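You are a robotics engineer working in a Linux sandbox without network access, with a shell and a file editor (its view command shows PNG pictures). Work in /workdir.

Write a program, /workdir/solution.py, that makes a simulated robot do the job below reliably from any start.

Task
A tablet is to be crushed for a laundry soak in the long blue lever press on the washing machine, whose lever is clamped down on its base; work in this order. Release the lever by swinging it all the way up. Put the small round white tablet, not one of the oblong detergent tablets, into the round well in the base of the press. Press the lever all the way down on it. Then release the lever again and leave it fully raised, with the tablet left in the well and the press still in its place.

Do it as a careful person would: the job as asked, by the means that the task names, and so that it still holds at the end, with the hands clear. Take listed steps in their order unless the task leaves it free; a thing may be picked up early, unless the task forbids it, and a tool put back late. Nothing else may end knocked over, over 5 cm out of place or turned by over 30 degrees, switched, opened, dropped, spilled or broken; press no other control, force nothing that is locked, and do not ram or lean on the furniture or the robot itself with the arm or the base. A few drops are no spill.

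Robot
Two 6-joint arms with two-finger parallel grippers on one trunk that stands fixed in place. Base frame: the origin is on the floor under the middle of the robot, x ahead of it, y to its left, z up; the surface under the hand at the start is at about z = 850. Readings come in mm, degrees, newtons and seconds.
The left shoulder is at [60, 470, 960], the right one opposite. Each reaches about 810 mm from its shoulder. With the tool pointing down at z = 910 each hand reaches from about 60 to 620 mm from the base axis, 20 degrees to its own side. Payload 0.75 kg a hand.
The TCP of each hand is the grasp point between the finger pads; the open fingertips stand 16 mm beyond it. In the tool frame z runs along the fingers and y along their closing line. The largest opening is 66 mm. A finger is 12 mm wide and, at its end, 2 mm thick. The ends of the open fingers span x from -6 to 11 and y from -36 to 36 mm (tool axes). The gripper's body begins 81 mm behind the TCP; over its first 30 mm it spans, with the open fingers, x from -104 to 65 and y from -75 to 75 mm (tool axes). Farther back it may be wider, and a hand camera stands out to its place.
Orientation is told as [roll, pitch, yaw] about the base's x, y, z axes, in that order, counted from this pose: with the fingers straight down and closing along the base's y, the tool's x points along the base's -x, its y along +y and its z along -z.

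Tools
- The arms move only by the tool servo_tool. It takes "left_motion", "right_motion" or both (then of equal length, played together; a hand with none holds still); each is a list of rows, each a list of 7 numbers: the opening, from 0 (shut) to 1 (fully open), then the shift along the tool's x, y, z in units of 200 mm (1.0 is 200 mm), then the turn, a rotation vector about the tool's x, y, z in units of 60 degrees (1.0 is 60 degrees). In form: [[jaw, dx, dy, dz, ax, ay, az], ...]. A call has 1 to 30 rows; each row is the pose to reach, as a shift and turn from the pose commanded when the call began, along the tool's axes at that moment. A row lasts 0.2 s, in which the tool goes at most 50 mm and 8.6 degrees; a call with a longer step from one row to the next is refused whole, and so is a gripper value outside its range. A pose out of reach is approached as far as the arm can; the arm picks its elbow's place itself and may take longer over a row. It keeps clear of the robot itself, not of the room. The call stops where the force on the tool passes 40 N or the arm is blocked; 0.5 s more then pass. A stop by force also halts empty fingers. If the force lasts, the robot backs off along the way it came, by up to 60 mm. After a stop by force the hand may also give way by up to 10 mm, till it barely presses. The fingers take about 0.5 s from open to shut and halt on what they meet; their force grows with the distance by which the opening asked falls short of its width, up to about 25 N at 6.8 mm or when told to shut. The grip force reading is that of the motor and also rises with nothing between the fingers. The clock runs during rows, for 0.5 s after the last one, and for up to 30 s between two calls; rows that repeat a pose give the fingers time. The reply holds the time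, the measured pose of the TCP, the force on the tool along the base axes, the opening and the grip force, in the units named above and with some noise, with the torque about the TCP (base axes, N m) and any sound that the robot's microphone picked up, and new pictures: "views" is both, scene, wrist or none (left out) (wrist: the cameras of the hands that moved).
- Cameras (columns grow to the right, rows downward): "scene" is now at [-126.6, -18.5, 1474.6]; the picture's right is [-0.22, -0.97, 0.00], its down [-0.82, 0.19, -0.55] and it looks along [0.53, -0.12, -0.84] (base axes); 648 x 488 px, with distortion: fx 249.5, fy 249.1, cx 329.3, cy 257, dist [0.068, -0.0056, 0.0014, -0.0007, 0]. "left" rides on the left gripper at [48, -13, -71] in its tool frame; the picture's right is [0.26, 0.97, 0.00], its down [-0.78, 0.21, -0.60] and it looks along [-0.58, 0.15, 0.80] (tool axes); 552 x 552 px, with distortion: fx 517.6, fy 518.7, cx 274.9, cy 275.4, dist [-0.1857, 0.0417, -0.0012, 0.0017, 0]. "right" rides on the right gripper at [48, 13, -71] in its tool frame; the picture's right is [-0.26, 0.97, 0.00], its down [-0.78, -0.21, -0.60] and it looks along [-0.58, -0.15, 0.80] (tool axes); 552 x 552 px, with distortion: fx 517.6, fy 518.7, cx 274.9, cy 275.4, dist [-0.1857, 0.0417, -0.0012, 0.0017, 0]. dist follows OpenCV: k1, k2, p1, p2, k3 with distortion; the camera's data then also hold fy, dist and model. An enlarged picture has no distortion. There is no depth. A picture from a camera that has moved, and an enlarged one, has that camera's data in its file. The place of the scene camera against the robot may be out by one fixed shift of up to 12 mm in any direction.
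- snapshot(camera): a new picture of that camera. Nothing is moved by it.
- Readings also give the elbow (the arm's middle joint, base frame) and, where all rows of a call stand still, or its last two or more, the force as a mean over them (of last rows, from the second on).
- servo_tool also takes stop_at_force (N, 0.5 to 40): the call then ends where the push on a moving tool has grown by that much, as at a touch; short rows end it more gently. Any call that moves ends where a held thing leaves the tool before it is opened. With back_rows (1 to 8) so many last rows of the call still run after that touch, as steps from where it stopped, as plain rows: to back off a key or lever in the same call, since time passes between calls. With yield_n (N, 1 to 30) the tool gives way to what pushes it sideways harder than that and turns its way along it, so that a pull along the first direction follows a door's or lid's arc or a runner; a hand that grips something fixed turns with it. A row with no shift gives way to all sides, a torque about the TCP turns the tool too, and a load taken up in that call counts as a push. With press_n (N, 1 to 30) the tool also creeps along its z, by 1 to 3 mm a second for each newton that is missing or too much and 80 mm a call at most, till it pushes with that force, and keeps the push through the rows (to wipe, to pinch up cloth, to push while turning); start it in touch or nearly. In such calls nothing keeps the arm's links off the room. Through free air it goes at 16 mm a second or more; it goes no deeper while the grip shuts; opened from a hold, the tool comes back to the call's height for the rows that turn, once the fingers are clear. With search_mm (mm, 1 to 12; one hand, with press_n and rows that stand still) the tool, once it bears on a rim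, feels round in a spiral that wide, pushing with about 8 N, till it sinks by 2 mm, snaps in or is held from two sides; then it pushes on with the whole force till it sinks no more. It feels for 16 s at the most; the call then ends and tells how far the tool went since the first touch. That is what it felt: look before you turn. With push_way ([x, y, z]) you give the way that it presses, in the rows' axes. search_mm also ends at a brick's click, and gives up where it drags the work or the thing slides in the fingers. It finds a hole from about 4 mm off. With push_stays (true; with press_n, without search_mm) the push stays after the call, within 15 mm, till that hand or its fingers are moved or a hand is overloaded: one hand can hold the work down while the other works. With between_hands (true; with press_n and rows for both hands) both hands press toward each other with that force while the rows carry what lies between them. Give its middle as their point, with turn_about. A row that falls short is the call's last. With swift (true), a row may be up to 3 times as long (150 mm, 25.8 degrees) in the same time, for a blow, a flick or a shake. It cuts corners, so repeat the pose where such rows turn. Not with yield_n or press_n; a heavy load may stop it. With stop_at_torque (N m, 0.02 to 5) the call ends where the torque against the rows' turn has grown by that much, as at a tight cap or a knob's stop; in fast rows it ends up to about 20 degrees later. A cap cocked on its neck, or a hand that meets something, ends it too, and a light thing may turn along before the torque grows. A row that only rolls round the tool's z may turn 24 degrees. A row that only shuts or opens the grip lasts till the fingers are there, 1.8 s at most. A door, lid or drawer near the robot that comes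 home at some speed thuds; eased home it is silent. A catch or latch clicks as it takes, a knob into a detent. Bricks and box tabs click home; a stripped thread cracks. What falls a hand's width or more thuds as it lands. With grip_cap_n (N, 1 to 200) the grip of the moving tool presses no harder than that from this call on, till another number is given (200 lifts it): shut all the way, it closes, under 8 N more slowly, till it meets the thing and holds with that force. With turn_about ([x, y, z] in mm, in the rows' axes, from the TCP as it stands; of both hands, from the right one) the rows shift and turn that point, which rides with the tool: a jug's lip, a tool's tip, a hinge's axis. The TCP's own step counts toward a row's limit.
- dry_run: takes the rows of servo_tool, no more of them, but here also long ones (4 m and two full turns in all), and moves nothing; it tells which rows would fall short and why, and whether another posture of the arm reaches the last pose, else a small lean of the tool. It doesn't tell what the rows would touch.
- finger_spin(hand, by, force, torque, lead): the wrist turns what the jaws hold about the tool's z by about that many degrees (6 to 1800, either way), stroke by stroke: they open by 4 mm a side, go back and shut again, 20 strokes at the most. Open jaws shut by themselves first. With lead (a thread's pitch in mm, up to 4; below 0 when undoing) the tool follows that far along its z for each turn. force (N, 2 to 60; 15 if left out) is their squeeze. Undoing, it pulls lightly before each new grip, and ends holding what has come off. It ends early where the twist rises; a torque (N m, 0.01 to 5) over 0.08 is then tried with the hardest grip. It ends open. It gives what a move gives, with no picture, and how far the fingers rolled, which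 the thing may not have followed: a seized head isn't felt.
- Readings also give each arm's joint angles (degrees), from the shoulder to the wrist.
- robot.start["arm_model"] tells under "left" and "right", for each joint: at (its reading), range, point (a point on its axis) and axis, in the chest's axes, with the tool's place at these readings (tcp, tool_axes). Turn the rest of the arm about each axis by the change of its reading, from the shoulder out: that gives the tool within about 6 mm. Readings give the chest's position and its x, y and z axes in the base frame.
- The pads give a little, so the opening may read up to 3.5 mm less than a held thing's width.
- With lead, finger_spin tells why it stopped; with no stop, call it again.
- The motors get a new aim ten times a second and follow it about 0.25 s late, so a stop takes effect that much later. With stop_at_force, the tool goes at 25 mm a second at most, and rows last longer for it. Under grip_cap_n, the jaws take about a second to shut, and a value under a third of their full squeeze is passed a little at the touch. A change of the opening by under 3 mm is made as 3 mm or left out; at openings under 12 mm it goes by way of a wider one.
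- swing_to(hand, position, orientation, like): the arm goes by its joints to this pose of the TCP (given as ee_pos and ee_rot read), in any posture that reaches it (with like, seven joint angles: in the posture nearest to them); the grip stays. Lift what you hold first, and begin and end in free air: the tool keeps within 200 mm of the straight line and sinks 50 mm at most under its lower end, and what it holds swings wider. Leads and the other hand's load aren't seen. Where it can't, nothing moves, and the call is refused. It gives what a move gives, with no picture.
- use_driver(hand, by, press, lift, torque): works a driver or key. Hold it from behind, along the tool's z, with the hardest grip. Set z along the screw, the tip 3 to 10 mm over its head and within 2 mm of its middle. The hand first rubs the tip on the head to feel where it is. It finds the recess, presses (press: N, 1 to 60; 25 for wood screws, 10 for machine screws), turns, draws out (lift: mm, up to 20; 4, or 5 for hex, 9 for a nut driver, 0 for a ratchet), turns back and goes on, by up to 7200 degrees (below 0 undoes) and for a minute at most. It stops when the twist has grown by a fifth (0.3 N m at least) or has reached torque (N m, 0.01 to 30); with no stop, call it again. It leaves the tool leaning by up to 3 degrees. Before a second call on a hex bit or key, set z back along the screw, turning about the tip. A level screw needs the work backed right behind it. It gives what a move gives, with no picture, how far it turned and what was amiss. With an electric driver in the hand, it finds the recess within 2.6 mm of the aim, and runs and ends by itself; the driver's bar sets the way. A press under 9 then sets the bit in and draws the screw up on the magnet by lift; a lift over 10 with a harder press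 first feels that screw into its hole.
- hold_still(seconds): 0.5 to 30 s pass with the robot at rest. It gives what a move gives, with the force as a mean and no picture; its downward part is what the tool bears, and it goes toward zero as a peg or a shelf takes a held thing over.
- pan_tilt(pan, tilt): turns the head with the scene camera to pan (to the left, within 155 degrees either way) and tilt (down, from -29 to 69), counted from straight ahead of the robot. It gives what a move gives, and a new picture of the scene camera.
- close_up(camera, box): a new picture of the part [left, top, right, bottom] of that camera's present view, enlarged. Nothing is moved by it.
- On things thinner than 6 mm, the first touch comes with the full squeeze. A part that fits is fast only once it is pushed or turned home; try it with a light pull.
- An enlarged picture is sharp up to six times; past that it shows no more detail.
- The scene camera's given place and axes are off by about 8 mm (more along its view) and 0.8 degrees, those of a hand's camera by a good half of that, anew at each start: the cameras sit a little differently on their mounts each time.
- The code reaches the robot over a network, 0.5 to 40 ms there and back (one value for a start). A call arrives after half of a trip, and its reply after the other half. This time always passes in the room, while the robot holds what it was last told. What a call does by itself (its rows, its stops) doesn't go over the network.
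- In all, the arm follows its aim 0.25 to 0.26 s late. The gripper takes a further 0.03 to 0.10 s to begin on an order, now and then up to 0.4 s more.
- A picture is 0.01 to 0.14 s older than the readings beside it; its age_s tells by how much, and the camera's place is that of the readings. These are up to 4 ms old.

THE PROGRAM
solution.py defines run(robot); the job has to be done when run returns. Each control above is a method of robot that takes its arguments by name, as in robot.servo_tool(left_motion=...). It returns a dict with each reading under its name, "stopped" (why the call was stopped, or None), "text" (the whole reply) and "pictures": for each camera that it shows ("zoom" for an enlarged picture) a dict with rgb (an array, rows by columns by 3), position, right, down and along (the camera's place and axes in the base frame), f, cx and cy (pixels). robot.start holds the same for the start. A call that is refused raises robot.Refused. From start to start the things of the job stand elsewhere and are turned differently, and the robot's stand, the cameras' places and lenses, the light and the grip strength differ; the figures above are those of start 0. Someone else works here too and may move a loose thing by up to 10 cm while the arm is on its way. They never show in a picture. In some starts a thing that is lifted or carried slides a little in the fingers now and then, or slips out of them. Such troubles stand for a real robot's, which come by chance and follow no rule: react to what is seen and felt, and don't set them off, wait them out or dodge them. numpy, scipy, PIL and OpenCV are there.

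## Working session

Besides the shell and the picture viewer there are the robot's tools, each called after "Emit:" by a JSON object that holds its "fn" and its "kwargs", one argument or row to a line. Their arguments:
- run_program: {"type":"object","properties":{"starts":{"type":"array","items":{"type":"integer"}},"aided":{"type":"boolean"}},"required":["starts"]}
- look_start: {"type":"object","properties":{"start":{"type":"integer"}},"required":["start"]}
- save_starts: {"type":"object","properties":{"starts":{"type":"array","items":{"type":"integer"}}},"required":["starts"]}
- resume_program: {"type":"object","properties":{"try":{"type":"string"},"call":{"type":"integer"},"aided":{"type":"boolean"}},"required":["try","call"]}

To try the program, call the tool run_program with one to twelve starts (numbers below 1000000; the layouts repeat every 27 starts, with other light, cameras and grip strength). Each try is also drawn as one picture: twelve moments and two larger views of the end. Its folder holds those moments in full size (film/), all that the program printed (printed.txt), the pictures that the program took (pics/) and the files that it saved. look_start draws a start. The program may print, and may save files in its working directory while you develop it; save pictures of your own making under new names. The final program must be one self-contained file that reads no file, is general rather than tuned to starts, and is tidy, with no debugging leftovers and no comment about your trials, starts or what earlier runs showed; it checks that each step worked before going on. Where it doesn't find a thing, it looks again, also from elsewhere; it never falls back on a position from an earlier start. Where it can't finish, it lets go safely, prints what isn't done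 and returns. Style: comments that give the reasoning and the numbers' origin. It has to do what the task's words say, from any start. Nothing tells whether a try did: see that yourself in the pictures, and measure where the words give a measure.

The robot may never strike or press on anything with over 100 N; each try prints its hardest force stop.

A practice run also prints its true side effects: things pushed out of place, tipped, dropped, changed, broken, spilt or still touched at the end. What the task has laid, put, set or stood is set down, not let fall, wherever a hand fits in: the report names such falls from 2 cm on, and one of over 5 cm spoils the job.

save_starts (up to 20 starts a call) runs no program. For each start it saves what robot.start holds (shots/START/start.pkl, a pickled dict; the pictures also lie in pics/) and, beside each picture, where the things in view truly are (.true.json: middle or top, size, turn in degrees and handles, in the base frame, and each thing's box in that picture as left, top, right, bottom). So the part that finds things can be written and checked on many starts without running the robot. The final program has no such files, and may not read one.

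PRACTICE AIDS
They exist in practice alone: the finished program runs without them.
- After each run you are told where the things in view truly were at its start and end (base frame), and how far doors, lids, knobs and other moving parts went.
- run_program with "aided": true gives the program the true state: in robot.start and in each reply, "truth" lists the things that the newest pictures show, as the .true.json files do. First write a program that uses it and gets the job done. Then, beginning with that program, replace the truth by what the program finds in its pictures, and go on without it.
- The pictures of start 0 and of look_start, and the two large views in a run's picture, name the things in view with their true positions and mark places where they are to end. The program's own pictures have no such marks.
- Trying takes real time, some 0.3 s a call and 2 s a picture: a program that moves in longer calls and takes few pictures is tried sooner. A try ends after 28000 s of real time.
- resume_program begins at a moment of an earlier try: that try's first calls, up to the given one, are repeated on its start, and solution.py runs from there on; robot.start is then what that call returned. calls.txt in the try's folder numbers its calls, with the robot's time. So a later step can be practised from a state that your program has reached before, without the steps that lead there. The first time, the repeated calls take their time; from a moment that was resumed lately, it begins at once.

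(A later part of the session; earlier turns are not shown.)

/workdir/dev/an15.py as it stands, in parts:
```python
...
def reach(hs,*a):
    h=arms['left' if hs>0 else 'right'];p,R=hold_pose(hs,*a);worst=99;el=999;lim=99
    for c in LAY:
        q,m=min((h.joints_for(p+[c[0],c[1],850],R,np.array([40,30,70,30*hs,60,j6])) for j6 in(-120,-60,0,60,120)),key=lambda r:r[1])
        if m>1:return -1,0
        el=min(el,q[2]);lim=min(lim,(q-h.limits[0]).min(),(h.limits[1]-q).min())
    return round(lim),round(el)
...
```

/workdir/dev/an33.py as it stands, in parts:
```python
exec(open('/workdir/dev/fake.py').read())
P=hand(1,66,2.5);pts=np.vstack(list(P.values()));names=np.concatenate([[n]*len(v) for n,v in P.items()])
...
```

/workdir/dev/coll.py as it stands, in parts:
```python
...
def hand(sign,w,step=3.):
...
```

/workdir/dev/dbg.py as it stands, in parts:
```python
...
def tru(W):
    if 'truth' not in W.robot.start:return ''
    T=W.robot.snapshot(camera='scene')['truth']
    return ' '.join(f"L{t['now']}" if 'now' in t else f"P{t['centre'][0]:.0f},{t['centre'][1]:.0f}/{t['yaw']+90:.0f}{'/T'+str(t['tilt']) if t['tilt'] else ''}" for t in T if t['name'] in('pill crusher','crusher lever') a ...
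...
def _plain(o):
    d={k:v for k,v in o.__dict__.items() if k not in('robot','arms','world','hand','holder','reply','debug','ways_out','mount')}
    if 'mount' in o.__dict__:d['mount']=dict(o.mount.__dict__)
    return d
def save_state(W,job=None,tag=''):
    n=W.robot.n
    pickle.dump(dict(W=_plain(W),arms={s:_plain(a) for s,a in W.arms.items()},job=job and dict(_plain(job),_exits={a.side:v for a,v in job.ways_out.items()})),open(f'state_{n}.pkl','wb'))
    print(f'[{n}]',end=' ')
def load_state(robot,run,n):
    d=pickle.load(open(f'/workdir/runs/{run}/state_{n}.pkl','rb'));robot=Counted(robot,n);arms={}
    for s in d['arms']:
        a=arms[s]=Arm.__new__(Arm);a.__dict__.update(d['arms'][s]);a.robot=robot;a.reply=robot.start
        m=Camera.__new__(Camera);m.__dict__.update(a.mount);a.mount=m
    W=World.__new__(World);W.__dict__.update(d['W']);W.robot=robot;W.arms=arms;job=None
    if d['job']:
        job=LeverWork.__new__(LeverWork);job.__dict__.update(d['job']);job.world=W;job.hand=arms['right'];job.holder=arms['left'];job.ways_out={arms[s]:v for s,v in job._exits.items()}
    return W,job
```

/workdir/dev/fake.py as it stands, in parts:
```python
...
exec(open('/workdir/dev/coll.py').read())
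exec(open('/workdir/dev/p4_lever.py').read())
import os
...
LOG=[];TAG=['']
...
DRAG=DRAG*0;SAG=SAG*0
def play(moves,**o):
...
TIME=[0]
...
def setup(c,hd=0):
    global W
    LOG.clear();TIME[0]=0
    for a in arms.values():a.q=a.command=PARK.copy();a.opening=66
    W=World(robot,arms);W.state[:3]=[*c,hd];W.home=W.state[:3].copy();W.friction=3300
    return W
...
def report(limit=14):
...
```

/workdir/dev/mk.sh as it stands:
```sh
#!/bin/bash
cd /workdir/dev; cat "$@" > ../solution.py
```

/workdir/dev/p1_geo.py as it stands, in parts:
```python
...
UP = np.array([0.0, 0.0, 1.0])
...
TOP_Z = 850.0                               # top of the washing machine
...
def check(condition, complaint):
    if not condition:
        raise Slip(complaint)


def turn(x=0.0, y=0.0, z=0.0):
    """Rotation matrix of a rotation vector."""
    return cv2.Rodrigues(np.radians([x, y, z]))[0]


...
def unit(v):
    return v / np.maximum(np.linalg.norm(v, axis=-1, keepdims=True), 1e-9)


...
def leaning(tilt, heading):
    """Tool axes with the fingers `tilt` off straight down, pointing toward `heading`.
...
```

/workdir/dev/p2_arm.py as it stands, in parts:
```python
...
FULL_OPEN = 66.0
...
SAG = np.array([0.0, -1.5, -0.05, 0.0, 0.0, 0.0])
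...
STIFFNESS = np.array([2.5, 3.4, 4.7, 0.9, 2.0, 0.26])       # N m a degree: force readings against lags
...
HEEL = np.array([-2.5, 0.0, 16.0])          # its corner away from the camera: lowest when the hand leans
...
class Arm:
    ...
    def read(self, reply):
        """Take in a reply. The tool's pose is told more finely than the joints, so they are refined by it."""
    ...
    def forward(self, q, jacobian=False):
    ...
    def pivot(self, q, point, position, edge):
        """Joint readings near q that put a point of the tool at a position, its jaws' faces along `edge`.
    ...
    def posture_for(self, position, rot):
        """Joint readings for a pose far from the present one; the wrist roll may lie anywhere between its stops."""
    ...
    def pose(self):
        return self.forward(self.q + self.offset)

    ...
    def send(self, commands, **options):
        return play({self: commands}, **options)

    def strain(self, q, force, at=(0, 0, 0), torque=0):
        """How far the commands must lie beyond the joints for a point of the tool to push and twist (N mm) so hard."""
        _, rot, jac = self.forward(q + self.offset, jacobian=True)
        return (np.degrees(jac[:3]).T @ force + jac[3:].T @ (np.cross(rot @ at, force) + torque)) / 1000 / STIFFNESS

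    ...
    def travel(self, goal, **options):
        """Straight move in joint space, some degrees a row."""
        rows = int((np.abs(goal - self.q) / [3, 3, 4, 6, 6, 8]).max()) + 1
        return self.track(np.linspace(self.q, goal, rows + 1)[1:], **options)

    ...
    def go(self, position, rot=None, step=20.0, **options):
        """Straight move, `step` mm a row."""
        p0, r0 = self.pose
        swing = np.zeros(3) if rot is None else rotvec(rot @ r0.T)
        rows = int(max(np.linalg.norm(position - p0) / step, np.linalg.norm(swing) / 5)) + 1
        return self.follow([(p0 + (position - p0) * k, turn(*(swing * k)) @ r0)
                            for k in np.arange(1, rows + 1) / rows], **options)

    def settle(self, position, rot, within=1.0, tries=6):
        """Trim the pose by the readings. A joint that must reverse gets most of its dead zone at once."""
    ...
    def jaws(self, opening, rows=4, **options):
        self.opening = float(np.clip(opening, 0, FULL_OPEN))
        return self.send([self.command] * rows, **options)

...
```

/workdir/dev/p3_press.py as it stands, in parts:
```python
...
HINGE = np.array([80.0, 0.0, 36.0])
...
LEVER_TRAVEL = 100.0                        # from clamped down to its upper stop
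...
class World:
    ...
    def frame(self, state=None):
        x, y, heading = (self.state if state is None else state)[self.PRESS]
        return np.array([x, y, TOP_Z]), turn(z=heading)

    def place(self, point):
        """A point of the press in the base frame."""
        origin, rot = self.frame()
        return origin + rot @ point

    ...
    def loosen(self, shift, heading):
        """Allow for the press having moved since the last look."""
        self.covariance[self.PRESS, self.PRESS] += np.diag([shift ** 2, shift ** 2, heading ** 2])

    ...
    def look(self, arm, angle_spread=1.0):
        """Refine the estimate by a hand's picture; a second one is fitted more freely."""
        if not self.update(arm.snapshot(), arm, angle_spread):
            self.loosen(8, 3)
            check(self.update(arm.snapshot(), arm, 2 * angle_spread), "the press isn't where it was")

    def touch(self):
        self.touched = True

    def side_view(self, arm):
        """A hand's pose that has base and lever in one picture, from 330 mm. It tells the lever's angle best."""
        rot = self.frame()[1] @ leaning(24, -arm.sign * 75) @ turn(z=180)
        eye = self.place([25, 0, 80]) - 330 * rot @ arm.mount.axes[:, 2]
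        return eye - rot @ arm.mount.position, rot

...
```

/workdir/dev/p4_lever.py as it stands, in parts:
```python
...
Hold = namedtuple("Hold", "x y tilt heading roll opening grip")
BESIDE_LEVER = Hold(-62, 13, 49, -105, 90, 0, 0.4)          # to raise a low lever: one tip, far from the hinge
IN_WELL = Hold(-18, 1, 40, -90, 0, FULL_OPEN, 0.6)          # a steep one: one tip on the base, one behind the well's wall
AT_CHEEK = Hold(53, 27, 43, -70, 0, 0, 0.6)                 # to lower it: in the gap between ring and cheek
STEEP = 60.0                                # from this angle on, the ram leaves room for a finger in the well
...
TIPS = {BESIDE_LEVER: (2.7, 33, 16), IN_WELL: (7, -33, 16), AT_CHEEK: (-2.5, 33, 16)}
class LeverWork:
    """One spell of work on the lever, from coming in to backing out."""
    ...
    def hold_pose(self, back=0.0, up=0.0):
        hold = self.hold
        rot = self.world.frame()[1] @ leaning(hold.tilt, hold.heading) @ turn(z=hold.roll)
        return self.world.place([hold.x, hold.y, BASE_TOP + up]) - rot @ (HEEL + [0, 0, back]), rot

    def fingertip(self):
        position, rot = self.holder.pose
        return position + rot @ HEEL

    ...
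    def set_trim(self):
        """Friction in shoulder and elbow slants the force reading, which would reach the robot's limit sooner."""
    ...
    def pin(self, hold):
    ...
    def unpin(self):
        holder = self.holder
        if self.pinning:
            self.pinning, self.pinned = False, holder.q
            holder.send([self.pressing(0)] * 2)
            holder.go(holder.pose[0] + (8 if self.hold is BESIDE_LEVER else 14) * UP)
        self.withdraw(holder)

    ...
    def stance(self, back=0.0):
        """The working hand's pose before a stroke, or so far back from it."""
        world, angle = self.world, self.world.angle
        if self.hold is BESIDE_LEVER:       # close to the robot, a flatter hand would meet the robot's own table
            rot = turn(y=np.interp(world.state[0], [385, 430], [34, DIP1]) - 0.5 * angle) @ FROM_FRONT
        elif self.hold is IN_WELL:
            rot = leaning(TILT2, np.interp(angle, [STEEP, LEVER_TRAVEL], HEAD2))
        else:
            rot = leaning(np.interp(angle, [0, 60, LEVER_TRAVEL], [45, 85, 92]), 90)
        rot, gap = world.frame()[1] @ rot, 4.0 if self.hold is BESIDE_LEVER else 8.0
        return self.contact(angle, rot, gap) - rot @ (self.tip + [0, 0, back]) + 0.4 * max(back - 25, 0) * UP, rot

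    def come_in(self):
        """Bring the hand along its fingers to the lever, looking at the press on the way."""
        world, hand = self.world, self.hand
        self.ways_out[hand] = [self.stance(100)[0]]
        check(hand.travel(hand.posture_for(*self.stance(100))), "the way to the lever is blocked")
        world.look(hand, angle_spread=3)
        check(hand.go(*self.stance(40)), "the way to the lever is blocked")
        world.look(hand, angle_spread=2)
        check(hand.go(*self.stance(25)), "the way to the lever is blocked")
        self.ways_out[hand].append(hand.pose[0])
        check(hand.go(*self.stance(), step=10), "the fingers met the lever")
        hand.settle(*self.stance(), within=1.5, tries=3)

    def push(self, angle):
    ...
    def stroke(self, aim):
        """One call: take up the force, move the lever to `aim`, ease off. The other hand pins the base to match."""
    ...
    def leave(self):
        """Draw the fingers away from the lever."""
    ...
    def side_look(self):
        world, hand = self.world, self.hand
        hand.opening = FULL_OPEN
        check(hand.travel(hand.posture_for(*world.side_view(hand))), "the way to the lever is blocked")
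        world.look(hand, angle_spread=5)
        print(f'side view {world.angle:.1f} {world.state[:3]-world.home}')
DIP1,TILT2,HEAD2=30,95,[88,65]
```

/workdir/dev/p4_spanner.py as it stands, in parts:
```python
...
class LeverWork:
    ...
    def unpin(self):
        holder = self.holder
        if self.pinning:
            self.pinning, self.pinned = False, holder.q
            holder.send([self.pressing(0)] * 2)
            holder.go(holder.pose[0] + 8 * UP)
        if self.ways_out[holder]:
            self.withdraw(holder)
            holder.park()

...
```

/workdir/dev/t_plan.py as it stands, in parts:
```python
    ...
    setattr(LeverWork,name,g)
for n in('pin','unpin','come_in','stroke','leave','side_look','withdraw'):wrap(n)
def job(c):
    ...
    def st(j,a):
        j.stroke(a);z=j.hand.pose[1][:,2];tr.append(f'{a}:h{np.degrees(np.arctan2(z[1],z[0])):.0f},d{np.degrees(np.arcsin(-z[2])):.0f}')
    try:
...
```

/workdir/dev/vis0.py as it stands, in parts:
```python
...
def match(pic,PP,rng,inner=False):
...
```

```bash
cd /workdir/dev; python3 - <<'EOF'
s=open('p4_lever.py').read()
s=s.replace("Hold(-18, 1, 40, -90, 0, FULL_OPEN, 0.6) ","Hold(-16.5, -1, 43, -78, 0, FULL_OPEN, 0.6)")
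s=s.replace('''        check(hand.go(*self.stance(), step=10), "the fingers met the lever")
        hand.settle(*self.stance(), within=1.5, tries=3)
''','''
    def square_up(self):
        check(self.hand.go(*self.stance(), step=10), "the fingers met the lever")
        self.hand.settle(*self.stance(), within=1.5, tries=3)
''')
s=s.replace("rot = leaning(TILT2, np.interp(angle, [STEEP, LEVER_TRAVEL], HEAD2))","rot = leaning(95, 86)")
s=s.replace("DIP1,TILT2,HEAD2=30,95,[88,65]\n","").replace("DIP1","30")
open('p4_lever.py','w').write(s)
s=open('t_plan.py').read()
s=s.replace("        j.stroke(a);","        if a not in(60,58):j.square_up()\n        j.stroke(a);").replace("'leave',","'leave','square_up',")
open('t_plan.py','w').write(s)
EOF
python3 t_plan.py
cat > e32.py <<'EOF'
def run(robot):
    W,o=load_state(robot,'039_start8',19);W.friction=3300
    j=LeverWork(W,100);j.hold=BESIDE_LEVER;j.tip=np.array(TIPS[j.hold],float);j.pinning=True;j.ways_out=o.ways_out;j.set_trim()
    j.come_in();j.square_up();j.stroke(30);j.stroke(61);j.leave();j.side_look();save_state(W,j)
    j.unpin();j.pin(IN_WELL);save_state(W,j);j.come_in();j.square_up();save_state(W,j);j.stroke(82);W.look(j.holder);print(W.angle)
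    j.square_up();j.stroke(103);j.leave();j.unpin();j.side_look();save_state(W,j)
EOF
./mk.sh p1_geo.py p2_arm.py p3_press.py p4_lever.py dbg.py e32.py
```

```text
(383, 0) t=144 SLIP the lever is out of reach square_C ['30:h-1,d4', '60:h1,d-13', '82:h65,d-12', '104:h66,d-5', '80:h107,d-3', '58:h122,d2', '30:h105,d23']
    ('square_A', 'r-lever') (3, 'fing1')
    ('strokeA', 'hands') (10, 'rail')
    ('pinW', 'l-lever') (11, 'cam')
    ('square_W', 'r-lever') (9, 'fing-1')
    ('leaveW.withdra', 'r-lever') (13, 'fing-1')
    ('square_C', 'r-lever') (7, 'fing1')
(400, -50) t=141 SLIP the lever is out of reach square_C ['30:h-1,d4', '60:h2,d-14', '82:h66,d-12', '104:h66,d-5', '80:h107,d-3', '58:h123,d2', '30:h106,d23']
    ('square_A', 'r-lever') (4, 'fing1')
    ('strokeA', 'hands') (11, 'rail')
    ('pinW', 'l-lever') (11, 'cam')
    ('square_W', 'r-lever') (9, 'fing-1')
    ('leaveW.withdra', 'r-lever') (13, 'fing-1')
    ('square_C', 'r-lever') (7, 'fing1')
(490, 3) t=141 SLIP the lever is out of reach square_C ['30:h-2,d2', '60:h4,d-16', '82:h66,d-12', '104:h66,d-5', '80:h107,d-3', '58:h123,d2', '30:h106,d23']
    ('square_A', 'r-lever') (4, 'fing1')
    ('pinW', 'l-lever') (11, 'cam')
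    ('square_W', 'r-lever') (9, 'fing-1')
    ('leaveW.withdra', 'r-lever') (13, 'fing-1')
    ('square_C', 'r-lever') (7, 'fing1')
(401, 50) t=144 SLIP the lever is out of reach square_C ['30:h-1,d3', '60:h1,d-14', '82:h64,d-12', '104:h65,d-5', '80:h107,d-3', '58:h122,d2', '30:h105,d23']
    ('square_A', 'r-lever') (4, 'fing1')
    ('strokeA', 'hands') (10, 'rail')
    ('pinW', 'l-lever') (11, 'cam')
    ('square_W', 'r-lever') (9, 'fing-1')
    ('leaveW.withdra', 'r-lever') (13, 'fing-1')
    ('square_C', 'r-lever') (7, 'fing1')
(462, 50) t=143 SLIP the lever is out of reach square_C ['30:h-2,d2', '60:h3,d-16', '82:h65,d-12', '104:h66,d-5', '80:h107,d-3', '58:h122,d2', '30:h105,d23']
    ('square_A', 'r-lever') (4, 'fing1')
    ('strokeA', 'hands') (12, 'rail')
    ('pinW', 'l-lever') (11, 'cam')
    ('square_W', 'r-lever') (9, 'fing-1')
    ('leaveW.withdra', 'r-lever') (13, 'fing-1')
    ('square_C', 'r-lever') (7, 'fing1')
(475, -50) t=142 SLIP the lever is out of reach square_C ['30:h-2,d2', '60:h4,d-16', '82:h66,d-12', '104:h66,d-5', '80:h107,d-3', '58:h123,d2', '30:h107,d23']
    ('square_A', 'r-lever') (4, 'fing1')
    ('pinW', 'l-lever') (11, 'cam')
    ('square_W', 'r-lever') (9, 'fing-1')
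    ('leaveW.withdra', 'r-lever') (13, 'fing-1')
    ('square_C', 'r-lever') (7, 'fing1')
```

Emit:
{"fn": "resume_program", "kwargs": {
  "try": "039_start8",
  "call": 19,
  "aided": true
}}

```text
start 8: the program crashed; ended at 45 s after 13 calls; force stops 1, the hardest at 40 N; side effects: none; picture: runs/050_start8/film.png
truly, at the start (base frame, mm): crusher lever middle [487.0, 3.0, 885.0], turned to 0.0 degrees (shut -100.0, open 0.0); tablet middle [480.0, -117.0, 879.0], turned 90.0 degrees; pill crusher top [520.0, 3.0, 863.0], turned -90.0 degrees; gall soap bar middle [480.0, -117.0, 863.0], turned 90.0 degrees; button middle [500.0, 103.0, 852.0], turned 90.0 degrees; pill crusher middle [490.0, 3.0, 872.0], turned -90.0 degrees; washing machine program dial middle [349.0, -115.0, 776.0], turned to -0.0 degrees (shut 0.0, open 315.0); washing machine soap drawer middle [440.0, 66.0, 770.0], slid to 0.0 (shut 0.0, open 200.0); tumble dryer start button middle [337.0, 255.0, 760.0], slid to -0.0 (shut 0.0, open 2.0); washing machine power button middle [357.0, -270.0, 760.0], slid to -0.0 (shut 0.0, open 2.0)
truly, at the end (base frame, mm): crusher lever middle [547.0, -1.0, 956.0], turned to -58.5 degrees (shut -100.0, open 0.0); pill crusher top [541.0, -1.0, 863.0], turned -86.0 degrees; pill crusher middle [511.0, -3.0, 872.0], turned -86.0 degrees; button middle [500.0, 103.0, 852.0], turned 90.0 degrees; washing machine soap drawer middle [440.0, 66.0, 770.0], slid to 0.0 (shut 0.0, open 200.0); gall soap bar middle [480.0, -117.0, 863.0], turned 90.0 degrees; washing machine program dial middle [349.0, -115.0, 776.0], turned to -0.0 degrees (shut 0.0, open 315.0); dosing cup middle [650.0, 143.0, 880.0], turned 90.0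 degrees; tumble dryer start button middle [337.0, 255.0, 760.0], slid to -0.0 (shut 0.0, open 2.0); bottle cap middle [750.0, 23.0, 1063.0], turned -90.0 degrees; laundry liquid bottle middle [750.0, 23.0, 959.0], turned -90.0 degrees; cleaning cloth middle [518.0, 352.0, 853.0], its own corners [[629.0, 238.0, 854.0], [634.0, 455.0, 853.0], [414.0, 462.0, 854.0], [409.0, 244.0, 853.0]], 100% lying open; tumble dryer power button middle [337.0, 360.0, 760.0], slid to -0.0 (shut 0.0, open 2.0); sponge middle [550.0, -330.0, 866.0]; tablet tub middle [770.0, -197.0, 872.0], turned 90.0 degrees; detergent tablet middle [791.0, -167.0, 861.0], turned 96.0 degrees
truly, parts that move: crusher lever turns from -100 (shut) to 0 (open) degrees: 0 at the start, -58.5 to 0 on the way, -58.5 at the end; washing machine program dial turns from 0 (shut) to 315 (open) degrees: -0 at the start, -0 to -0 on the way, -0 at the end; washing machine soap drawer slides from 0 (shut) to 200 (open) mm: 0 at the start, 0 to 0 on the way, 0 at the end; tumble dryer start button slides from 0 (shut) to 2 (open) mm: -0 at the start, -0 to -0 on the way, -0 at the end; washing machine power button slides from 0 (shut) to 2 (open) mm: -0 at the start, -0 to -0 on the way, -0 at the end; tumble dryer power button slides from 0 (shut) to 2 (open) mm: -0 at the start, -0 to -0 on the way, -0 at the end; tumble dryer program dial turns from 0 (shut) to 315 (open) degrees: -0 at the start, -0 to -0 on the way, -0 at the end; washing machine start button slides from 0 (shut) to 2 (open) mm: -0 at the start, -0 to -0 on the way, -0 at the end
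rest [ 8.9 -5.9 11.6]-0>30 f3300 H[-0.2  0.4 -0. ] d[ 0.1 -0.   0.2  0.1 -0.2  0. ] L-29.7 P490,3/0
stopped in row 12 (left hand): the force on the tool passed its limit at 40 N (the readings are from after the stop); the commanded pose is now the measured one
30>61 f3300 H[-8. -4.  0.] d[-0.9  0.1 -0.3 -0.5 -0.3  0.3] L-58.5 P511,-3/4
Traceback (most recent call last):
  File "solution.py", line 953, in run
    j.come_in();j.square_up();j.stroke(30);j.stroke(61);j.leave();j.side_look();save_state(W,j)
                                           ~~~~~~~~^^^^
  File "solution.py", line 873, in stroke
    check(undisturbed, "a stroke was stopped")
    ~~~~~^^^^^^^^^^^^^^^^^^^^^^^^^^^^^^^^^^^^^
  File "solution.py", line 27, in check
    raise Slip(complaint)
<run_path>.Slip: a stroke was stopped
```

```bash
cd /workdir/dev; cat > e33.py <<'EOF'
def run(robot):
    W,o=load_state(robot,'039_start8',19);W.friction=3300
    j=LeverWork(W,100);j.hold=BESIDE_LEVER;j.pinning=True;j.ways_out=o.ways_out;j.unpin()
    L=j.holder
    for tilt,hd,roll,op in((49,-105,90,0),(40,-90,0,0),(20,-60,0,0),(40,-90,0,66),(40,-90,-40,66)):
        j.hold=Hold(-55,100,tilt,hd,roll,op,0.4);L.opening=op
        lift=33*abs(j.hold_pose()[1][2,1])*(op>0)
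        L.travel(L.posture_for(*j.hold_pose(up=40+lift)));L.go(*j.hold_pose(up=lift),step=10);L.go(*j.hold_pose(up=-17+lift),step=4)
        at=HEEL+[0,33*np.sign(-j.hold_pose()[1][2,1])*(lift>1),0]
        for _ in range(3):L.send([L.q+SAG+L.strain(L.q,-15*UP,at)]*2)
        q0=L.q;p0=j.fingertip();t=unit(np.cross(UP,p0-L.shoulder));out=[]
        L.send([q0+SAG+L.strain(q0,-20*UP,at)]*2)
        for f in(4,8,11,14,17,20,24):
            L.send([q0+SAG+L.strain(q0,-20*UP-f*t,at)]*3)
            lag=(L.command-L.q-SAG);A=np.array([L.strain(L.q,e,at) for e in(-UP,-t,np.cross(t,UP))]).T*STIFFNESS[:,None]
            w=np.array([2,.25,.5,5,1.7,0]);F=np.linalg.lstsq(A*w[:,None],lag*STIFFNESS*w,rcond=None)[0]
            out.append(f'{f}:{-(j.fingertip()-p0)@t:.1f}({F[0]:.0f},{F[1]:.1f},{F[2]:.0f})')
        print(tilt,hd,roll,op,f'z{p0[2]-850:.0f}',*out)
        L.send([L.q+SAG]*2);L.go(L.pose[0]+40*UP)
EOF
./mk.sh p1_geo.py p2_arm.py p3_press.py p4_lever.py dbg.py e33.py
```

```text
(no output)
```

Emit:
{"fn": "resume_program", "kwargs": {
  "try": "039_start8",
  "call": 19
}}

```text
start 8: the program ran to its end; ended at 128 s after 84 calls; force stops 0; side effects: none; picture: runs/051_start8/film.png
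truly, at the start (base frame, mm): crusher lever middle [487.0, 3.0, 885.0], turned to 0.0 degrees (shut -100.0, open 0.0); tablet middle [480.0, -117.0, 879.0], turned 90.0 degrees; pill crusher top [520.0, 3.0, 863.0], turned -90.0 degrees; gall soap bar middle [480.0, -117.0, 863.0], turned 90.0 degrees; button middle [500.0, 103.0, 852.0], turned 90.0 degrees; pill crusher middle [490.0, 3.0, 872.0], turned -90.0 degrees; washing machine program dial middle [349.0, -115.0, 776.0], turned to -0.0 degrees (shut 0.0, open 315.0); washing machine soap drawer middle [440.0, 66.0, 770.0], slid to 0.0 (shut 0.0, open 200.0); tumble dryer start button middle [337.0, 255.0, 760.0], slid to -0.0 (shut 0.0, open 2.0); washing machine power button middle [357.0, -270.0, 760.0], slid to -0.0 (shut 0.0, open 2.0)
truly, at the end (base frame, mm): crusher lever middle [487.0, 3.0, 885.0], turned to 0.0 degrees (shut -100.0, open 0.0); tablet middle [480.0, -117.0, 879.0], turned 90.0 degrees; pill crusher top [520.0, 3.0, 863.0], turned -90.0 degrees; button middle [500.0, 103.0, 852.0], turned 90.0 degrees; pill crusher middle [490.0, 3.0, 872.0], turned -90.0 degrees; washing machine soap drawer middle [440.0, 66.0, 770.0], slid to 0.0 (shut 0.0, open 200.0); gall soap bar middle [480.0, -117.0, 863.0], turned 90.0 degrees; dosing cup middle [650.0, 143.0, 880.0], turned 90.0 degrees; cleaning cloth middle [518.0, 352.0, 853.0], its own corners [[629.0, 238.0, 854.0], [634.0, 455.0, 853.0], [414.0, 462.0, 854.0], [409.0, 244.0, 853.0]], 100% lying open; sponge middle [550.0, -330.0, 866.0]; washing machine program dial middle [349.0, -115.0, 776.0], turned to -0.0 degrees (shut 0.0, open 315.0); laundry liquid bottle middle [750.0, 23.0, 959.0], turned -90.0 degrees; bottle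 cap middle [750.0, 23.0, 1063.0], turned -90.0 degrees; tablet tub middle [770.0, -197.0, 872.0], turned 90.0 degrees; detergent tablet middle [791.0, -167.0, 861.0], turned 96.0 degrees; detergent tablet middle [791.0, -227.0, 861.0], turned 90.0 degrees
truly, parts that move: crusher lever turns from -100 (shut) to 0 (open) degrees: 0 at the start, 0 to 0 on the way, 0 at the end; washing machine program dial turns from 0 (shut) to 315 (open) degrees: -0 at the start, -0 to -0 on the way, -0 at the end; washing machine soap drawer slides from 0 (shut) to 200 (open) mm: 0 at the start, 0 to 0 on the way, 0 at the end; tumble dryer start button slides from 0 (shut) to 2 (open) mm: -0 at the start, -0 to -0 on the way, -0 at the end; washing machine power button slides from 0 (shut) to 2 (open) mm: -0 at the start, -0 to -0 on the way, -0 at the end; tumble dryer program dial turns from 0 (shut) to 315 (open) degrees: -0 at the start, -0 to -0 on the way, -0 at the end
49 -105 90 0 z2 4:-0.0(15,3.5,-4) 8:0.0(15,7.4,-4) 11:0.2(16,10.5,-4) 14:0.4(16,13.4,-4) 17:2.3(16,15.6,-2) 20:6.1(16,17.0,-1) 24:13.1(18,18.3,1)
40 -90 0 0 z1 4:0.0(17,3.7,-2) 8:0.2(17,7.6,-2) 11:0.3(18,10.7,-2) 14:0.8(19,13.5,-3) 17:2.0(20,16.1,-2) 20:5.0(18,17.7,-3) 24:7.6(21,20.9,1)
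20 -60 0 0 z1 4:0.1(17,4.0,-2) 8:0.3(18,7.9,-2) 11:0.3(17,10.9,-3) 14:0.8(17,13.6,-3) 17:1.9(20,15.9,-1) 20:4.3(24,17.7,0) 24:7.7(29,20.0,2)
40 -90 0 66 z1 4:0.1(19,3.9,-1) 8:0.1(19,7.8,-1) 11:0.2(18,10.7,-1) 14:0.6(19,13.6,-1) 17:2.0(22,16.4,1) 20:2.6(22,19.1,1) 24:3.5(21,22.7,1)
40 -90 -40 66 z14 4:0.4(15,3.7,-4) 8:0.7(15,7.6,-4) 11:0.9(15,10.5,-4) 14:1.1(15,13.4,-4) 17:3.3(23,15.8,1) 20:4.4(21,18.2,-1) 24:7.8(30,21.2,4)
```

```bash
cd /workdir/dev; cat >> dbg.py <<'EOF'
def lagforce(L,at):
    lag=(L.command-L.q-SAG);A=np.array([L.strain(L.q,e,at) for e in np.eye(3)]).T*STIFFNESS[:,None]
    w=np.array([2,.05,.1,5,1.7,0]);return np.linalg.lstsq(A*w[:,None],lag*STIFFNESS*w,rcond=None)[0]
EOF
cat > e33.py <<'EOF'
def run(robot):
    W,o=load_state(robot,'039_start8',19);W.friction=3300
    j=LeverWork(W,100);j.hold=BESIDE_LEVER;j.pinning=True;j.ways_out=o.ways_out;j.unpin()
    L,R=j.holder,j.hand
    k=LeverWork(W,100);k.holder,k.hand=R,L;k.hold=Hold(-80,-26,40,60,0,0,.4)
    R.travel(R.posture_for(*k.hold_pose(80)));W.look(R);R.go(*k.hold_pose(42));W.look(R);R.jaws(0);R.go(*k.hold_pose(up=6),step=10);R.settle(*k.hold_pose(up=6));R.go(*k.hold_pose(up=-3),step=4)
    for _ in range(3):R.send([R.q+SAG+R.strain(R.q,-26*UP,HEEL)]*2)
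    print('R',R.force,lagforce(R,HEEL),tru(W));save_state(W,j)
    for tilt,hd,roll,op in((49,-105,90,0),(40,-90,0,0),(40,-60,0,0),(40,-90,0,66)):
        j.hold=Hold(-25-15*(op>0),27,tilt,hd,roll,op,0.4);L.opening=op
        L.travel(L.posture_for(*j.hold_pose(back=60)));L.go(*j.hold_pose(up=6),step=10);L.settle(*j.hold_pose(up=6));L.go(*j.hold_pose(up=-3),step=4)
        at=HEEL
        for _ in range(4):L.send([L.q+SAG+L.strain(L.q,-15*UP,at)]*2)
        q0=L.q;p0=j.fingertip();t=np.array([1.,0,0]);out=[]
        for f in(0,4,6,8,10,12,15):
            L.send([q0+SAG+L.strain(q0,-15*UP-f*t,at)]*3)
            d=j.fingertip()-p0;F=lagforce(L,at)
            out.append(f'{f}:{-d[0]:.1f},{d[1]:.1f}({-F[0]:.1f},{F[1]:.1f},{-F[2]:.0f})')
            if -d[0]>10:break
        print(tilt,hd,roll,op,f'z{p0[2]-850:.0f}',*out,tru(W))
        L.send([L.q+SAG]*2);L.go(L.pose[0]+8*UP);L.go(*j.hold_pose(back=60))
EOF
./mk.sh p1_geo.py p2_arm.py p3_press.py p4_lever.py dbg.py e33.py
```

```text
(no output)
```

Emit:
{"fn": "resume_program", "kwargs": {
  "try": "039_start8",
  "call": 19,
  "aided": true
}}

```text
start 8: the program crashed; ended at 49 s after 17 calls; force stops 0; side effects: pill crusher is still touched; picture: runs/052_start8/film.png
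truly, at the start (base frame, mm): crusher lever middle [487.0, 3.0, 885.0], turned to 0.0 degrees (shut -100.0, open 0.0); tablet middle [480.0, -117.0, 879.0], turned 90.0 degrees; pill crusher top [520.0, 3.0, 863.0], turned -90.0 degrees; gall soap bar middle [480.0, -117.0, 863.0], turned 90.0 degrees; button middle [500.0, 103.0, 852.0], turned 90.0 degrees; pill crusher middle [490.0, 3.0, 872.0], turned -90.0 degrees; washing machine program dial middle [349.0, -115.0, 776.0], turned to -0.0 degrees (shut 0.0, open 315.0); washing machine soap drawer middle [440.0, 66.0, 770.0], slid to 0.0 (shut 0.0, open 200.0); tumble dryer start button middle [337.0, 255.0, 760.0], slid to -0.0 (shut 0.0, open 2.0); washing machine power button middle [357.0, -270.0, 760.0], slid to -0.0 (shut 0.0, open 2.0)
truly, at the end (base frame, mm): crusher lever middle [488.0, 4.0, 885.0], turned to 0.0 degrees (shut -100.0, open 0.0); tablet middle [480.0, -117.0, 879.0], turned 90.0 degrees; pill crusher top [521.0, 3.0, 863.0], turned -90.0 degrees; pill crusher middle [491.0, 4.0, 872.0], turned -90.0 degrees; gall soap bar middle [480.0, -117.0, 863.0], turned 90.0 degrees; washing machine program dial middle [349.0, -115.0, 776.0], turned to -0.0 degrees (shut 0.0, open 315.0); washing machine soap drawer middle [440.0, 66.0, 770.0], slid to 0.0 (shut 0.0, open 200.0); button middle [500.0, 103.0, 852.0], turned 90.0 degrees; dosing cup middle [650.0, 143.0, 880.0], turned 90.0 degrees; cleaning cloth middle [518.0, 352.0, 853.0], its own corners [[629.0, 238.0, 854.0], [634.0, 455.0, 853.0], [414.0, 462.0, 854.0], [409.0, 244.0, 853.0]], 100% lying open; sponge middle [550.0, -330.0, 866.0]; laundry liquid bottle middle [750.0, 23.0, 959.0], turned -90.0 degrees; bottle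 cap middle [750.0, 23.0, 1063.0], turned -90.0 degrees; tablet tub middle [770.0, -197.0, 872.0], turned 90.0 degrees; face cloth middle [777.0, 352.0, 853.0], its own corners [[877.0, 249.0, 853.0], [882.0, 446.0, 854.0], [684.0, 452.0, 854.0], [678.0, 255.0, 854.0]], 100% lying open; detergent tablet middle [791.0, -167.0, 861.0], turned 96.0 degrees
truly, parts that move: crusher lever turns from -100 (shut) to 0 (open) degrees: 0 at the start, 0 to 0 on the way, 0 at the end; washing machine program dial turns from 0 (shut) to 315 (open) degrees: -0 at the start, -0 to -0 on the way, -0 at the end; washing machine soap drawer slides from 0 (shut) to 200 (open) mm: 0 at the start, 0 to 0 on the way, 0 at the end; tumble dryer start button slides from 0 (shut) to 2 (open) mm: -0 at the start, -0 to -0 on the way, -0 at the end; washing machine power button slides from 0 (shut) to 2 (open) mm: -0 at the start, -0 to -0 on the way, -0 at the end; tumble dryer program dial turns from 0 (shut) to 315 (open) degrees: -0 at the start, -0 to -0 on the way, -0 at the end
R [11.5 13.3 26.8] [ -1.1  -1.5 -23.6] L0.0 P491,4/0
Traceback (most recent call last):
  File "solution.py", line 960, in run
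    print('R',R.force,lagforce(R,HEEL),tru(W));save_state(W,j)
                                               ~~~~~~~~~~^^^^^
  File "solution.py", line 939, in save_state
    pickle.dump(dict(W=_plain(W),arms={s:_plain(a) for s,a in W.arms.items()},job=job and dict(_plain(job),_exits={a.side:v for a,v in job.ways_out.items()})),open(f'state_{n}.pkl','wb'))
    ~~~~~~~~~~~^^^^^^^^^^^^^^^^^^^^^^^^^^^^^^^^^^^^^^^^^^^^^^^^^^^^^^^^^^^^^^^^^^^^^^^^^^^^^^^^^^^^^^^^^^^^^^^^^^^^^^^^^^^^^^^^^^^^^^^^^^^^^^^^^^^^^^^^^^^^^^^^^^^^^^^^^^^^^^^^^^^^^^^^^^^^
_pickle.PicklingError: Can't pickle <class '<run_path>.Hold'>: import of module '<run_path>' failed
```

```bash
cd /workdir/dev; python3 - <<'EOF'
s=open('dbg.py').read()
s=s.replace("    if 'mount' in o.__dict__:","    if d.get('hold') is not None:d['hold']=tuple(d['hold'])\n    if 'mount' in o.__dict__:")
s=s.replace("    return W,job","        if job.__dict__.get('hold'):job.hold=next((h for h in TIPS if tuple(h)==job.hold),Hold(*job.hold))\n    return W,job")
open('dbg.py','w').write(s)
EOF
./mk.sh p1_geo.py p2_arm.py p3_press.py p4_lever.py dbg.py e33.py
```

```text
(no output)
```

Emit:
{"fn": "resume_program", "kwargs": {
  "try": "039_start8",
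  "call": 19,
  "aided": true
}}

```text
start 8: the program ran to its end; ended at 143 s after 103 calls; force stops 0; side effects: pill crusher is still touched; picture: runs/053_start8/film.png
truly, at the start (base frame, mm): crusher lever middle [487.0, 3.0, 885.0], turned to 0.0 degrees (shut -100.0, open 0.0); tablet middle [480.0, -117.0, 879.0], turned 90.0 degrees; pill crusher top [520.0, 3.0, 863.0], turned -90.0 degrees; gall soap bar middle [480.0, -117.0, 863.0], turned 90.0 degrees; button middle [500.0, 103.0, 852.0], turned 90.0 degrees; pill crusher middle [490.0, 3.0, 872.0], turned -90.0 degrees; washing machine program dial middle [349.0, -115.0, 776.0], turned to -0.0 degrees (shut 0.0, open 315.0); washing machine soap drawer middle [440.0, 66.0, 770.0], slid to 0.0 (shut 0.0, open 200.0); tumble dryer start button middle [337.0, 255.0, 760.0], slid to -0.0 (shut 0.0, open 2.0); washing machine power button middle [357.0, -270.0, 760.0], slid to -0.0 (shut 0.0, open 2.0)
truly, at the end (base frame, mm): crusher lever middle [486.0, 3.0, 885.0], turned to 0.0 degrees (shut -100.0, open 0.0); tablet middle [480.0, -117.0, 879.0], turned 90.0 degrees; pill crusher top [519.0, 3.0, 863.0], turned -90.0 degrees; pill crusher middle [489.0, 3.0, 872.0], turned -90.0 degrees; gall soap bar middle [480.0, -117.0, 863.0], turned 90.0 degrees; washing machine program dial middle [349.0, -115.0, 776.0], turned to -0.0 degrees (shut 0.0, open 315.0); washing machine soap drawer middle [440.0, 66.0, 770.0], slid to 0.0 (shut 0.0, open 200.0); dosing cup middle [650.0, 143.0, 880.0], turned 90.0 degrees; cleaning cloth middle [518.0, 352.0, 853.0], its own corners [[629.0, 238.0, 854.0], [634.0, 455.0, 853.0], [414.0, 462.0, 854.0], [409.0, 244.0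, 853.0]], 100% lying open; laundry liquid bottle middle [750.0, 23.0, 959.0], turned -90.0 degrees; sponge middle [550.0, -330.0, 866.0]; bottle cap middle [750.0, 23.0, 1063.0], turned -90.0 degrees; tablet tub middle [770.0, -197.0, 872.0], turned 90.0 degrees; detergent tablet middle [791.0, -167.0, 861.0], turned 96.0 degrees; face cloth middle [777.0, 352.0, 853.0], its own corners [[877.0, 249.0, 853.0], [882.0, 446.0, 854.0], [684.0, 452.0, 854.0], [678.0, 255.0, 854.0]], 100% lying open; detergent tablet middle [791.0, -227.0, 861.0], turned 90.0 degrees
truly, parts that move: crusher lever turns from -100 (shut) to 0 (open) degrees: 0 at the start, 0 to 0 on the way, 0 at the end; washing machine program dial turns from 0 (shut) to 315 (open) degrees: -0 at the start, -0 to -0 on the way, -0 at the end; washing machine soap drawer slides from 0 (shut) to 200 (open) mm: 0 at the start, 0 to 0 on the way, 0 at the end; tumble dryer start button slides from 0 (shut) to 2 (open) mm: -0 at the start, -0 to -0 on the way, -0 at the end; washing machine power button slides from 0 (shut) to 2 (open) mm: -0 at the start, -0 to -0 on the way, -0 at the end; tumble dryer program dial turns from 0 (shut) to 315 (open) degrees: -0 at the start, -0 to -0 on the way, -0 at the end; washing machine door turns from 0 (shut) to 130 (open) degrees: 0 at the start, 0 to 0 on the way, 0 at the end
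R [10.9 12.  27.8] [ -0.1  -0.1 -25.8] L0.0 P491,4/0
[40] 49 -105 90 0 z13 0:0.1,-0.0(0.0,0.1,15) 4:3.2,0.7(4.6,1.5,13) 6:3.2,0.5(7.5,2.6,12) 8:10.3,-2.4(1.9,-2.1,14) L0.0 P491,3/0
40 -90 0 0 z12 0:0.0,0.0(0.0,0.0,15) 4:0.1,-0.0(5.4,1.7,14) 6:0.2,-0.0(6.2,0.4,15) 8:0.9,0.3(8.6,1.2,11) 10:1.8,0.1(11.9,2.9,12) 12:2.8,0.2(10.8,-0.3,14) 15:4.9,-0.4(11.9,-1.5,14) L0.0 P490,3/0
40 -60 0 0 z12 0:0.0,0.1(-0.5,-0.6,16) 4:0.4,0.3(10.2,6.8,0) 6:1.2,0.1(9.4,4.1,8) 8:1.5,0.2(9.4,2.0,12) 10:2.1,0.3(-3.7,-14.4,43) 12:3.5,0.2(17.9,7.6,-5) 15:6.0,-0.2(6.5,-7.5,16) L0.0 P490,3/0
40 -90 0 66 z12 0:-0.0,0.0(0.0,0.0,15) 4:0.2,-0.0(6.3,2.9,12) 6:0.4,0.1(7.2,1.5,14) 8:1.2,0.0(10.0,3.0,11) 10:2.2,0.1(11.2,2.4,12) 12:2.9,-0.0(12.9,2.5,11) 15:5.3,0.1(12.9,-0.1,11) L0.0 P489,3/0
```

```bash
cd /workdir/dev; cp p4_lever.py p4_hook.py; cat > p4_lever.py <<'EOF'


# ------------------------------------------------------------------ the lever
# The press weighs 4 N and stands loose on a slippery top, and its hinge takes
# 2 to 4 N m. So the left hand pins the base while one open finger of the right
# hand takes the lever's end round. The left hand's jaws close level, so that it
# bears on the edge of its pads: they have three times the friction of a finger's back.

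BASE_TOP = 11.0
# Newtons with which the base is pinned between strokes and at most during them:
# friction shows in the force reading, and the robot stops a call at 40.
RESTING, PINNING = 10.0, 27.0
TABLE_SHARE = 4.0                           # newtons of the push that the machine's top takes
# Where the base is pinned (x, y, tilt, heading) for raising and for lowering:
# beside the lever, as far as can be from the end that the press would tip over.
HOLDS = {1: (-80, 21, 43, -97), -1: (50, 28, 43, -70)}
LEVER_LENGTH, LEVER_MIDDLE, LEVER_HALF = 190.0, 1.0, 5.2    # its mid-plane lies 1 mm over the hinge
END_RADIUS = 177.0                          # where the fingertip meets it
WRIST = np.array([0, 0, -200.0])            # where the wrist's axes meet, in tool axes
FROM_FRONT = np.array([[0, 0, 1.0], [-1, 0, 0], [0, -1, 0]])    # level, one finger over the other, camera to the right
# The fingertip that works: the lower one pushes from the front, the far one pulls from the side.
WORKING_TIP = {1: np.array([2.7, FULL_OPEN / 2, 16]), -1: HEEL + [0, FULL_OPEN / 2, 0]}


class LeverWork:
    """One spell of work on the lever, from coming in to backing out."""

    def __init__(self, world, goal):
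        self.world, self.goal = world, goal
        self.way = 1 if goal > 0 else -1
        self.hand, self.holder = world.arms["right"], world.arms["left"]
        self.tip = WORKING_TIP[self.way]
        self.pinning, self.trim = False, np.zeros(6)
        self.ways_out = {self.hand: [], self.holder: []}    # the poses by which each hand came in

    # The holding hand.

    def hold_pose(self, back=0.0, up=0.0):
        x, y, tilt, heading = HOLDS[self.way]
        rot = self.world.frame()[1] @ leaning(tilt, heading)
        return self.world.place([x, y, BASE_TOP + up]) - rot @ (HEEL + [0, 0, back]), rot

    def fingertip(self):
        position, rot = self.holder.pose
        return position + rot @ HEEL

    def pressing(self, newtons, against=np.zeros(3)):
        """The command with which the holding hand stays put, presses down this hard, and meets a push on the press."""
        level = against * [1, 1, 0]
        back = -unit(level) * np.clip(np.linalg.norm(level) - TABLE_SHARE, 0, 0.65 * newtons)
        return self.pinned + SAG + self.trim + self.holder.strain(self.pinned, back - newtons * UP, HEEL)

    def set_trim(self):
        """Friction in shoulder and elbow slants the force reading, which would reach the robot's limit sooner."""
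        holder, self.trim = self.holder, np.zeros(6)
        for _ in range(2):
            self.pinned = holder.q
            holder.send([self.pressing(RESTING)] * 2)
        self.pinned = holder.q
        self.trim = holder.strain(holder.q, holder.force - RESTING * UP, WRIST) * [0, 1, 1, 0, 0, 0]

    def pin(self):
        world, holder = self.world, self.holder
        position, rot = self.hold_pose(back=80)
        self.ways_out[holder] = [position + [0, 80, 60], position]
        holder.opening = FULL_OPEN          # shut, the fingers fill the picture
        check(holder.travel(holder.posture_for(self.ways_out[holder][0], rot)), "the way to the base is blocked")
        for back in (80, 42):
            check(holder.go(*self.hold_pose(back)), "the way to the base is blocked")
            world.look(holder)
        world.touch()
        holder.jaws(0, rows=2)
        self.pinning = True
        check(holder.go(*self.hold_pose(back=8), step=10), "the way to the base is blocked")
        holder.settle(*self.hold_pose(back=8), within=1.2)
        check(holder.go(*self.hold_pose(up=-2), step=4), "the base was met too early")
        self.set_trim()
        print(' pin',(self.fingertip()-world.frame()[0])@world.frame()[1])
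        check(abs(self.fingertip()[2] - TOP_Z - BASE_TOP) < 6, "the fingertip isn't on the base")

    def unpin(self):
        holder = self.holder
        if self.pinning:
            self.pinning, self.pinned = False, holder.q
            holder.send([self.pressing(0)] * 2)
            position, rot = holder.pose
            holder.go(position - 15 * rot[:, 2])
        self.withdraw(holder)

    # The working hand.

    def withdraw(self, arm):
        while self.ways_out[arm]:
            arm.go(self.ways_out[arm].pop())

    def contact(self, angle, rot, gap=0.0):
        """Where the fingertip is with the lever at this angle; off its face, if the lever's end rests on the finger."""
        if self.way > 0:
            slope = np.degrees(np.arcsin(-rot[2, 2]))
            gap += (LEVER_LENGTH - END_RADIUS) * np.tan(np.radians(max(slope - angle, 0)))
        # A little to the left of the middle, since the base is held on its left.
        return self.world.place(HINGE + turn(y=angle) @ [-END_RADIUS, 3, LEVER_MIDDLE - self.way * (LEVER_HALF + gap)])

    def stance(self, back=0.0):
        """The working hand's pose before a stroke, or so far back from it."""
        world, angle = self.world, self.world.angle
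        if self.way > 0:
            # Low down, a flatter hand would meet the robot's own table; high up, a steeper one is out of reach.
            dip = np.interp(angle, [0, 40, 72], [np.interp(world.state[0], [385, 430], [34, 28]), 25, 10])
            rot, gap = turn(z=np.interp(angle, [40, 72], [0, 10])) @ turn(y=dip) @ FROM_FRONT, 4 + angle / 25
        else:
            rot, gap = leaning(np.interp(angle, [0, 60, LEVER_TRAVEL], [40, 85, 92]), np.interp(angle, [30, 80], [105, 90])), 8
        rot = world.frame()[1] @ rot
        return self.contact(angle, rot, gap) - rot @ (self.tip + [0, 0, back]) + 0.4 * max(back - 25, 0) * UP, rot

    def come_in(self):
        """Bring the hand along its fingers to the lever, looking at the press on the way."""
        world, hand = self.world, self.hand
        self.ways_out[hand] = [self.stance(100)[0]]
        check(hand.travel(hand.posture_for(*self.stance(100))), "the way to the lever is blocked")
        world.look(hand, angle_spread=3)
        check(hand.go(*self.stance(40)), "the way to the lever is blocked")
        world.look(hand, angle_spread=2)
        check(hand.go(*self.stance(25)), "the way to the lever is blocked")
        self.ways_out[hand].append(hand.pose[0])

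    def square_up(self):
        check(self.hand.go(*self.stance(), step=10), "the fingers met the lever")
        self.hand.settle(*self.stance(), within=1.5, tries=3)

    def push(self, angle):
        """The force that moves the lever at this angle. Leaning on the hinge keeps a pulled press from tipping."""
        inward = np.interp(angle, [0, 30], [0.25, 0] if self.way > 0 else [0, 0.5])
        return self.world.frame()[1] @ turn(y=angle) @ [inward, 0, self.way] * self.world.friction / END_RADIUS

    def stroke(self, aim):
        """One call: take up the force, move the lever to `aim`, ease off. The other hand pins the base to match."""
        world, hand, holder = self.world, self.hand, self.holder
        steps = int(abs(aim - world.angle) / 4.5) + 1
        angles = np.r_[world.angle, world.angle, np.linspace(world.angle, aim, steps + 1), aim, aim, aim]
        loads = np.r_[0.2, 0.6, np.ones(steps + 2), 0.4, 0]
        level = world.frame()[1][:, 1] if self.way > 0 else UP
        self.pinned, tip = holder.q, self.fingertip()
        q, lag, commands, holds = hand.q, np.clip(hand.command - hand.q - SAG, -DRAG, DRAG), [], []
        for angle, load in zip(angles, loads):
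            rot = hand.forward(q + hand.offset)[1]
            ahead = hand.pivot(q, self.tip, self.contact(angle, rot, gap=4 * (load == 0)), level)
            lag, q = np.clip(lag + 10 * (ahead - q), -DRAG, DRAG) * [1, 0, 0, 1, 1, 1], ahead
            push = load * self.push(angle)
            commands.append(q + SAG + lag + hand.strain(q, push, self.tip))
            holds.append(self.pressing(min(RESTING + 2 * np.linalg.norm(push), PINNING), push))
        undisturbed = play({hand: commands, holder: holds})
        moved = self.fingertip() - tip
        world.state[:2] += moved[:2]        # the press goes with the fingertip
        print(f'{world.angle:.0f}>{aim:.0f} f{world.friction:.0f} H{moved} d{hand.q-q}',tru(world))
        world.angle = np.clip(aim, 0, LEVER_TRAVEL)
        world.loosen(5, 2)
        check(undisturbed, "a stroke was stopped")
        check(np.linalg.norm(moved) < 15 and abs(moved[2]) < 5, "the hold on the base gave way")

    def leave(self):
        """Draw the fingers away from the lever."""
        position, rot = self.hand.pose
        if self.world.angle < 20:
            self.ways_out[self.hand] = [position + 40 * UP]
        else:
            self.ways_out[self.hand] = [position - 80 * rot[:, 2] + 30 * UP, position - 35 * rot[:, 2]]
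        self.withdraw(self.hand)

    def side_look(self):
        world, hand = self.world, self.hand
        hand.opening = FULL_OPEN
        check(hand.travel(hand.posture_for(*world.side_view(hand))), "the way to the lever is blocked")
        world.look(hand, angle_spread=5)
        print(f'side view {world.angle:.1f} {world.state[:3]-world.home}')
EOF
sed -i "s/^        if job.__dict__.get('hold').*$//" dbg.py
cat > t_plan.py <<'EOF'
exec(open('/workdir/dev/fake.py').read())
import io,contextlib
def wrap(name):
    f=getattr(LeverWork,name)
    def g(s,*a,**k):
        old=TAG[0];TAG[0]=(old+'.' if old else '')+name[:7]+('+' if s.way>0 else '-')*(not old)+(str(a[0]) if name=='stroke' else '')
        try:return f(s,*a,**k)
        finally:TAG[0]=old
    setattr(LeverWork,name,g)
for n in('pin','unpin','come_in','stroke','leave','square_up','side_look','withdraw'):wrap(n)
def job(c):
    W=setup(c);msg='';tr=[]
    def st(j,a,sq=True):
        if sq:j.square_up()
        j.stroke(a);z=j.hand.pose[1][:,2];tr.append(f'{a}:h{np.degrees(np.arctan2(z[1],z[0])):.0f},d{np.degrees(np.arcsin(-z[2])):.0f}')
    try:
      with contextlib.redirect_stdout(io.StringIO()):
        j=LeverWork(W,100);j.side_look();j.pin();j.come_in();st(j,38);st(j,72);st(j,104);j.leave();j.unpin();j.side_look()
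        j=LeverWork(W,0);j.pin();j.come_in();st(j,72);st(j,38);st(j,-3);j.leave();j.unpin();j.side_look()
    except Slip as e:msg=f'SLIP {e} {LOG[-1][0]}'
    return f'{c} t={TIME[0]:.0f} {msg} {tr}\n'+''.join(f' {k[0]}/{k[1]}:{v[0]}{v[1]}' for k,v in report().items() if not(k[1]=='l-cheek' and 'fing' in v[1] or k[1]=='l-top' and v[0]>9))+'\n'
from multiprocessing import Pool
for o in Pool(2).map(job,[(383,0),(400,-50),(490,3),(401,50),(462,50),(475,-50)]):print(o,end='')
EOF
python3 t_plan.py
```

```text
(383, 0) t=96 SLIP the lever is out of reach square_- ['38:h-1,d-1', '72:h3,d7', '104:h24,d8', '72:h113,d-2', '38:h114,d18']
 square_+/r-lever:3fing1 square_+/hands:9brk stroke+38/hands:10fing-1 square_-/r-lever:7fing1
(400, -50) t=94 SLIP the lever is out of reach square_- ['38:h-1,d-3', '72:h4,d7', '104:h31,d8', '72:h113,d-2', '38:h115,d18']
 square_+/r-lever:4fing1 square_+/hands:12fing-1 stroke+38/hands:12fing-1 square_-/r-lever:7fing1
(490, 3) t=41 SLIP the lever is out of reach square_+ ['38:h-1,d-5', '72:h7,d6']
 square_+/r-lever:4fing1
(401, 50) t=95 SLIP the lever is out of reach square_- ['38:h-1,d-3', '72:h3,d7', '104:h24,d8', '72:h113,d-2', '38:h114,d18']
 square_+/r-lever:4fing1 square_+/hands:12fing-1 stroke+38/hands:12fing-1 square_-/r-lever:7fing1
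(462, 50) t=95 SLIP the lever is out of reach square_- ['38:h-1,d-5', '72:h5,d6', '104:h32,d8', '72:h113,d-2', '38:h115,d18']
 square_+/r-lever:4fing1 square_-/r-lever:7fing1
(475, -50) t=42 SLIP the lever is out of reach square_+ ['38:h-1,d-5', '72:h7,d6']
 square_+/r-lever:4fing1
```

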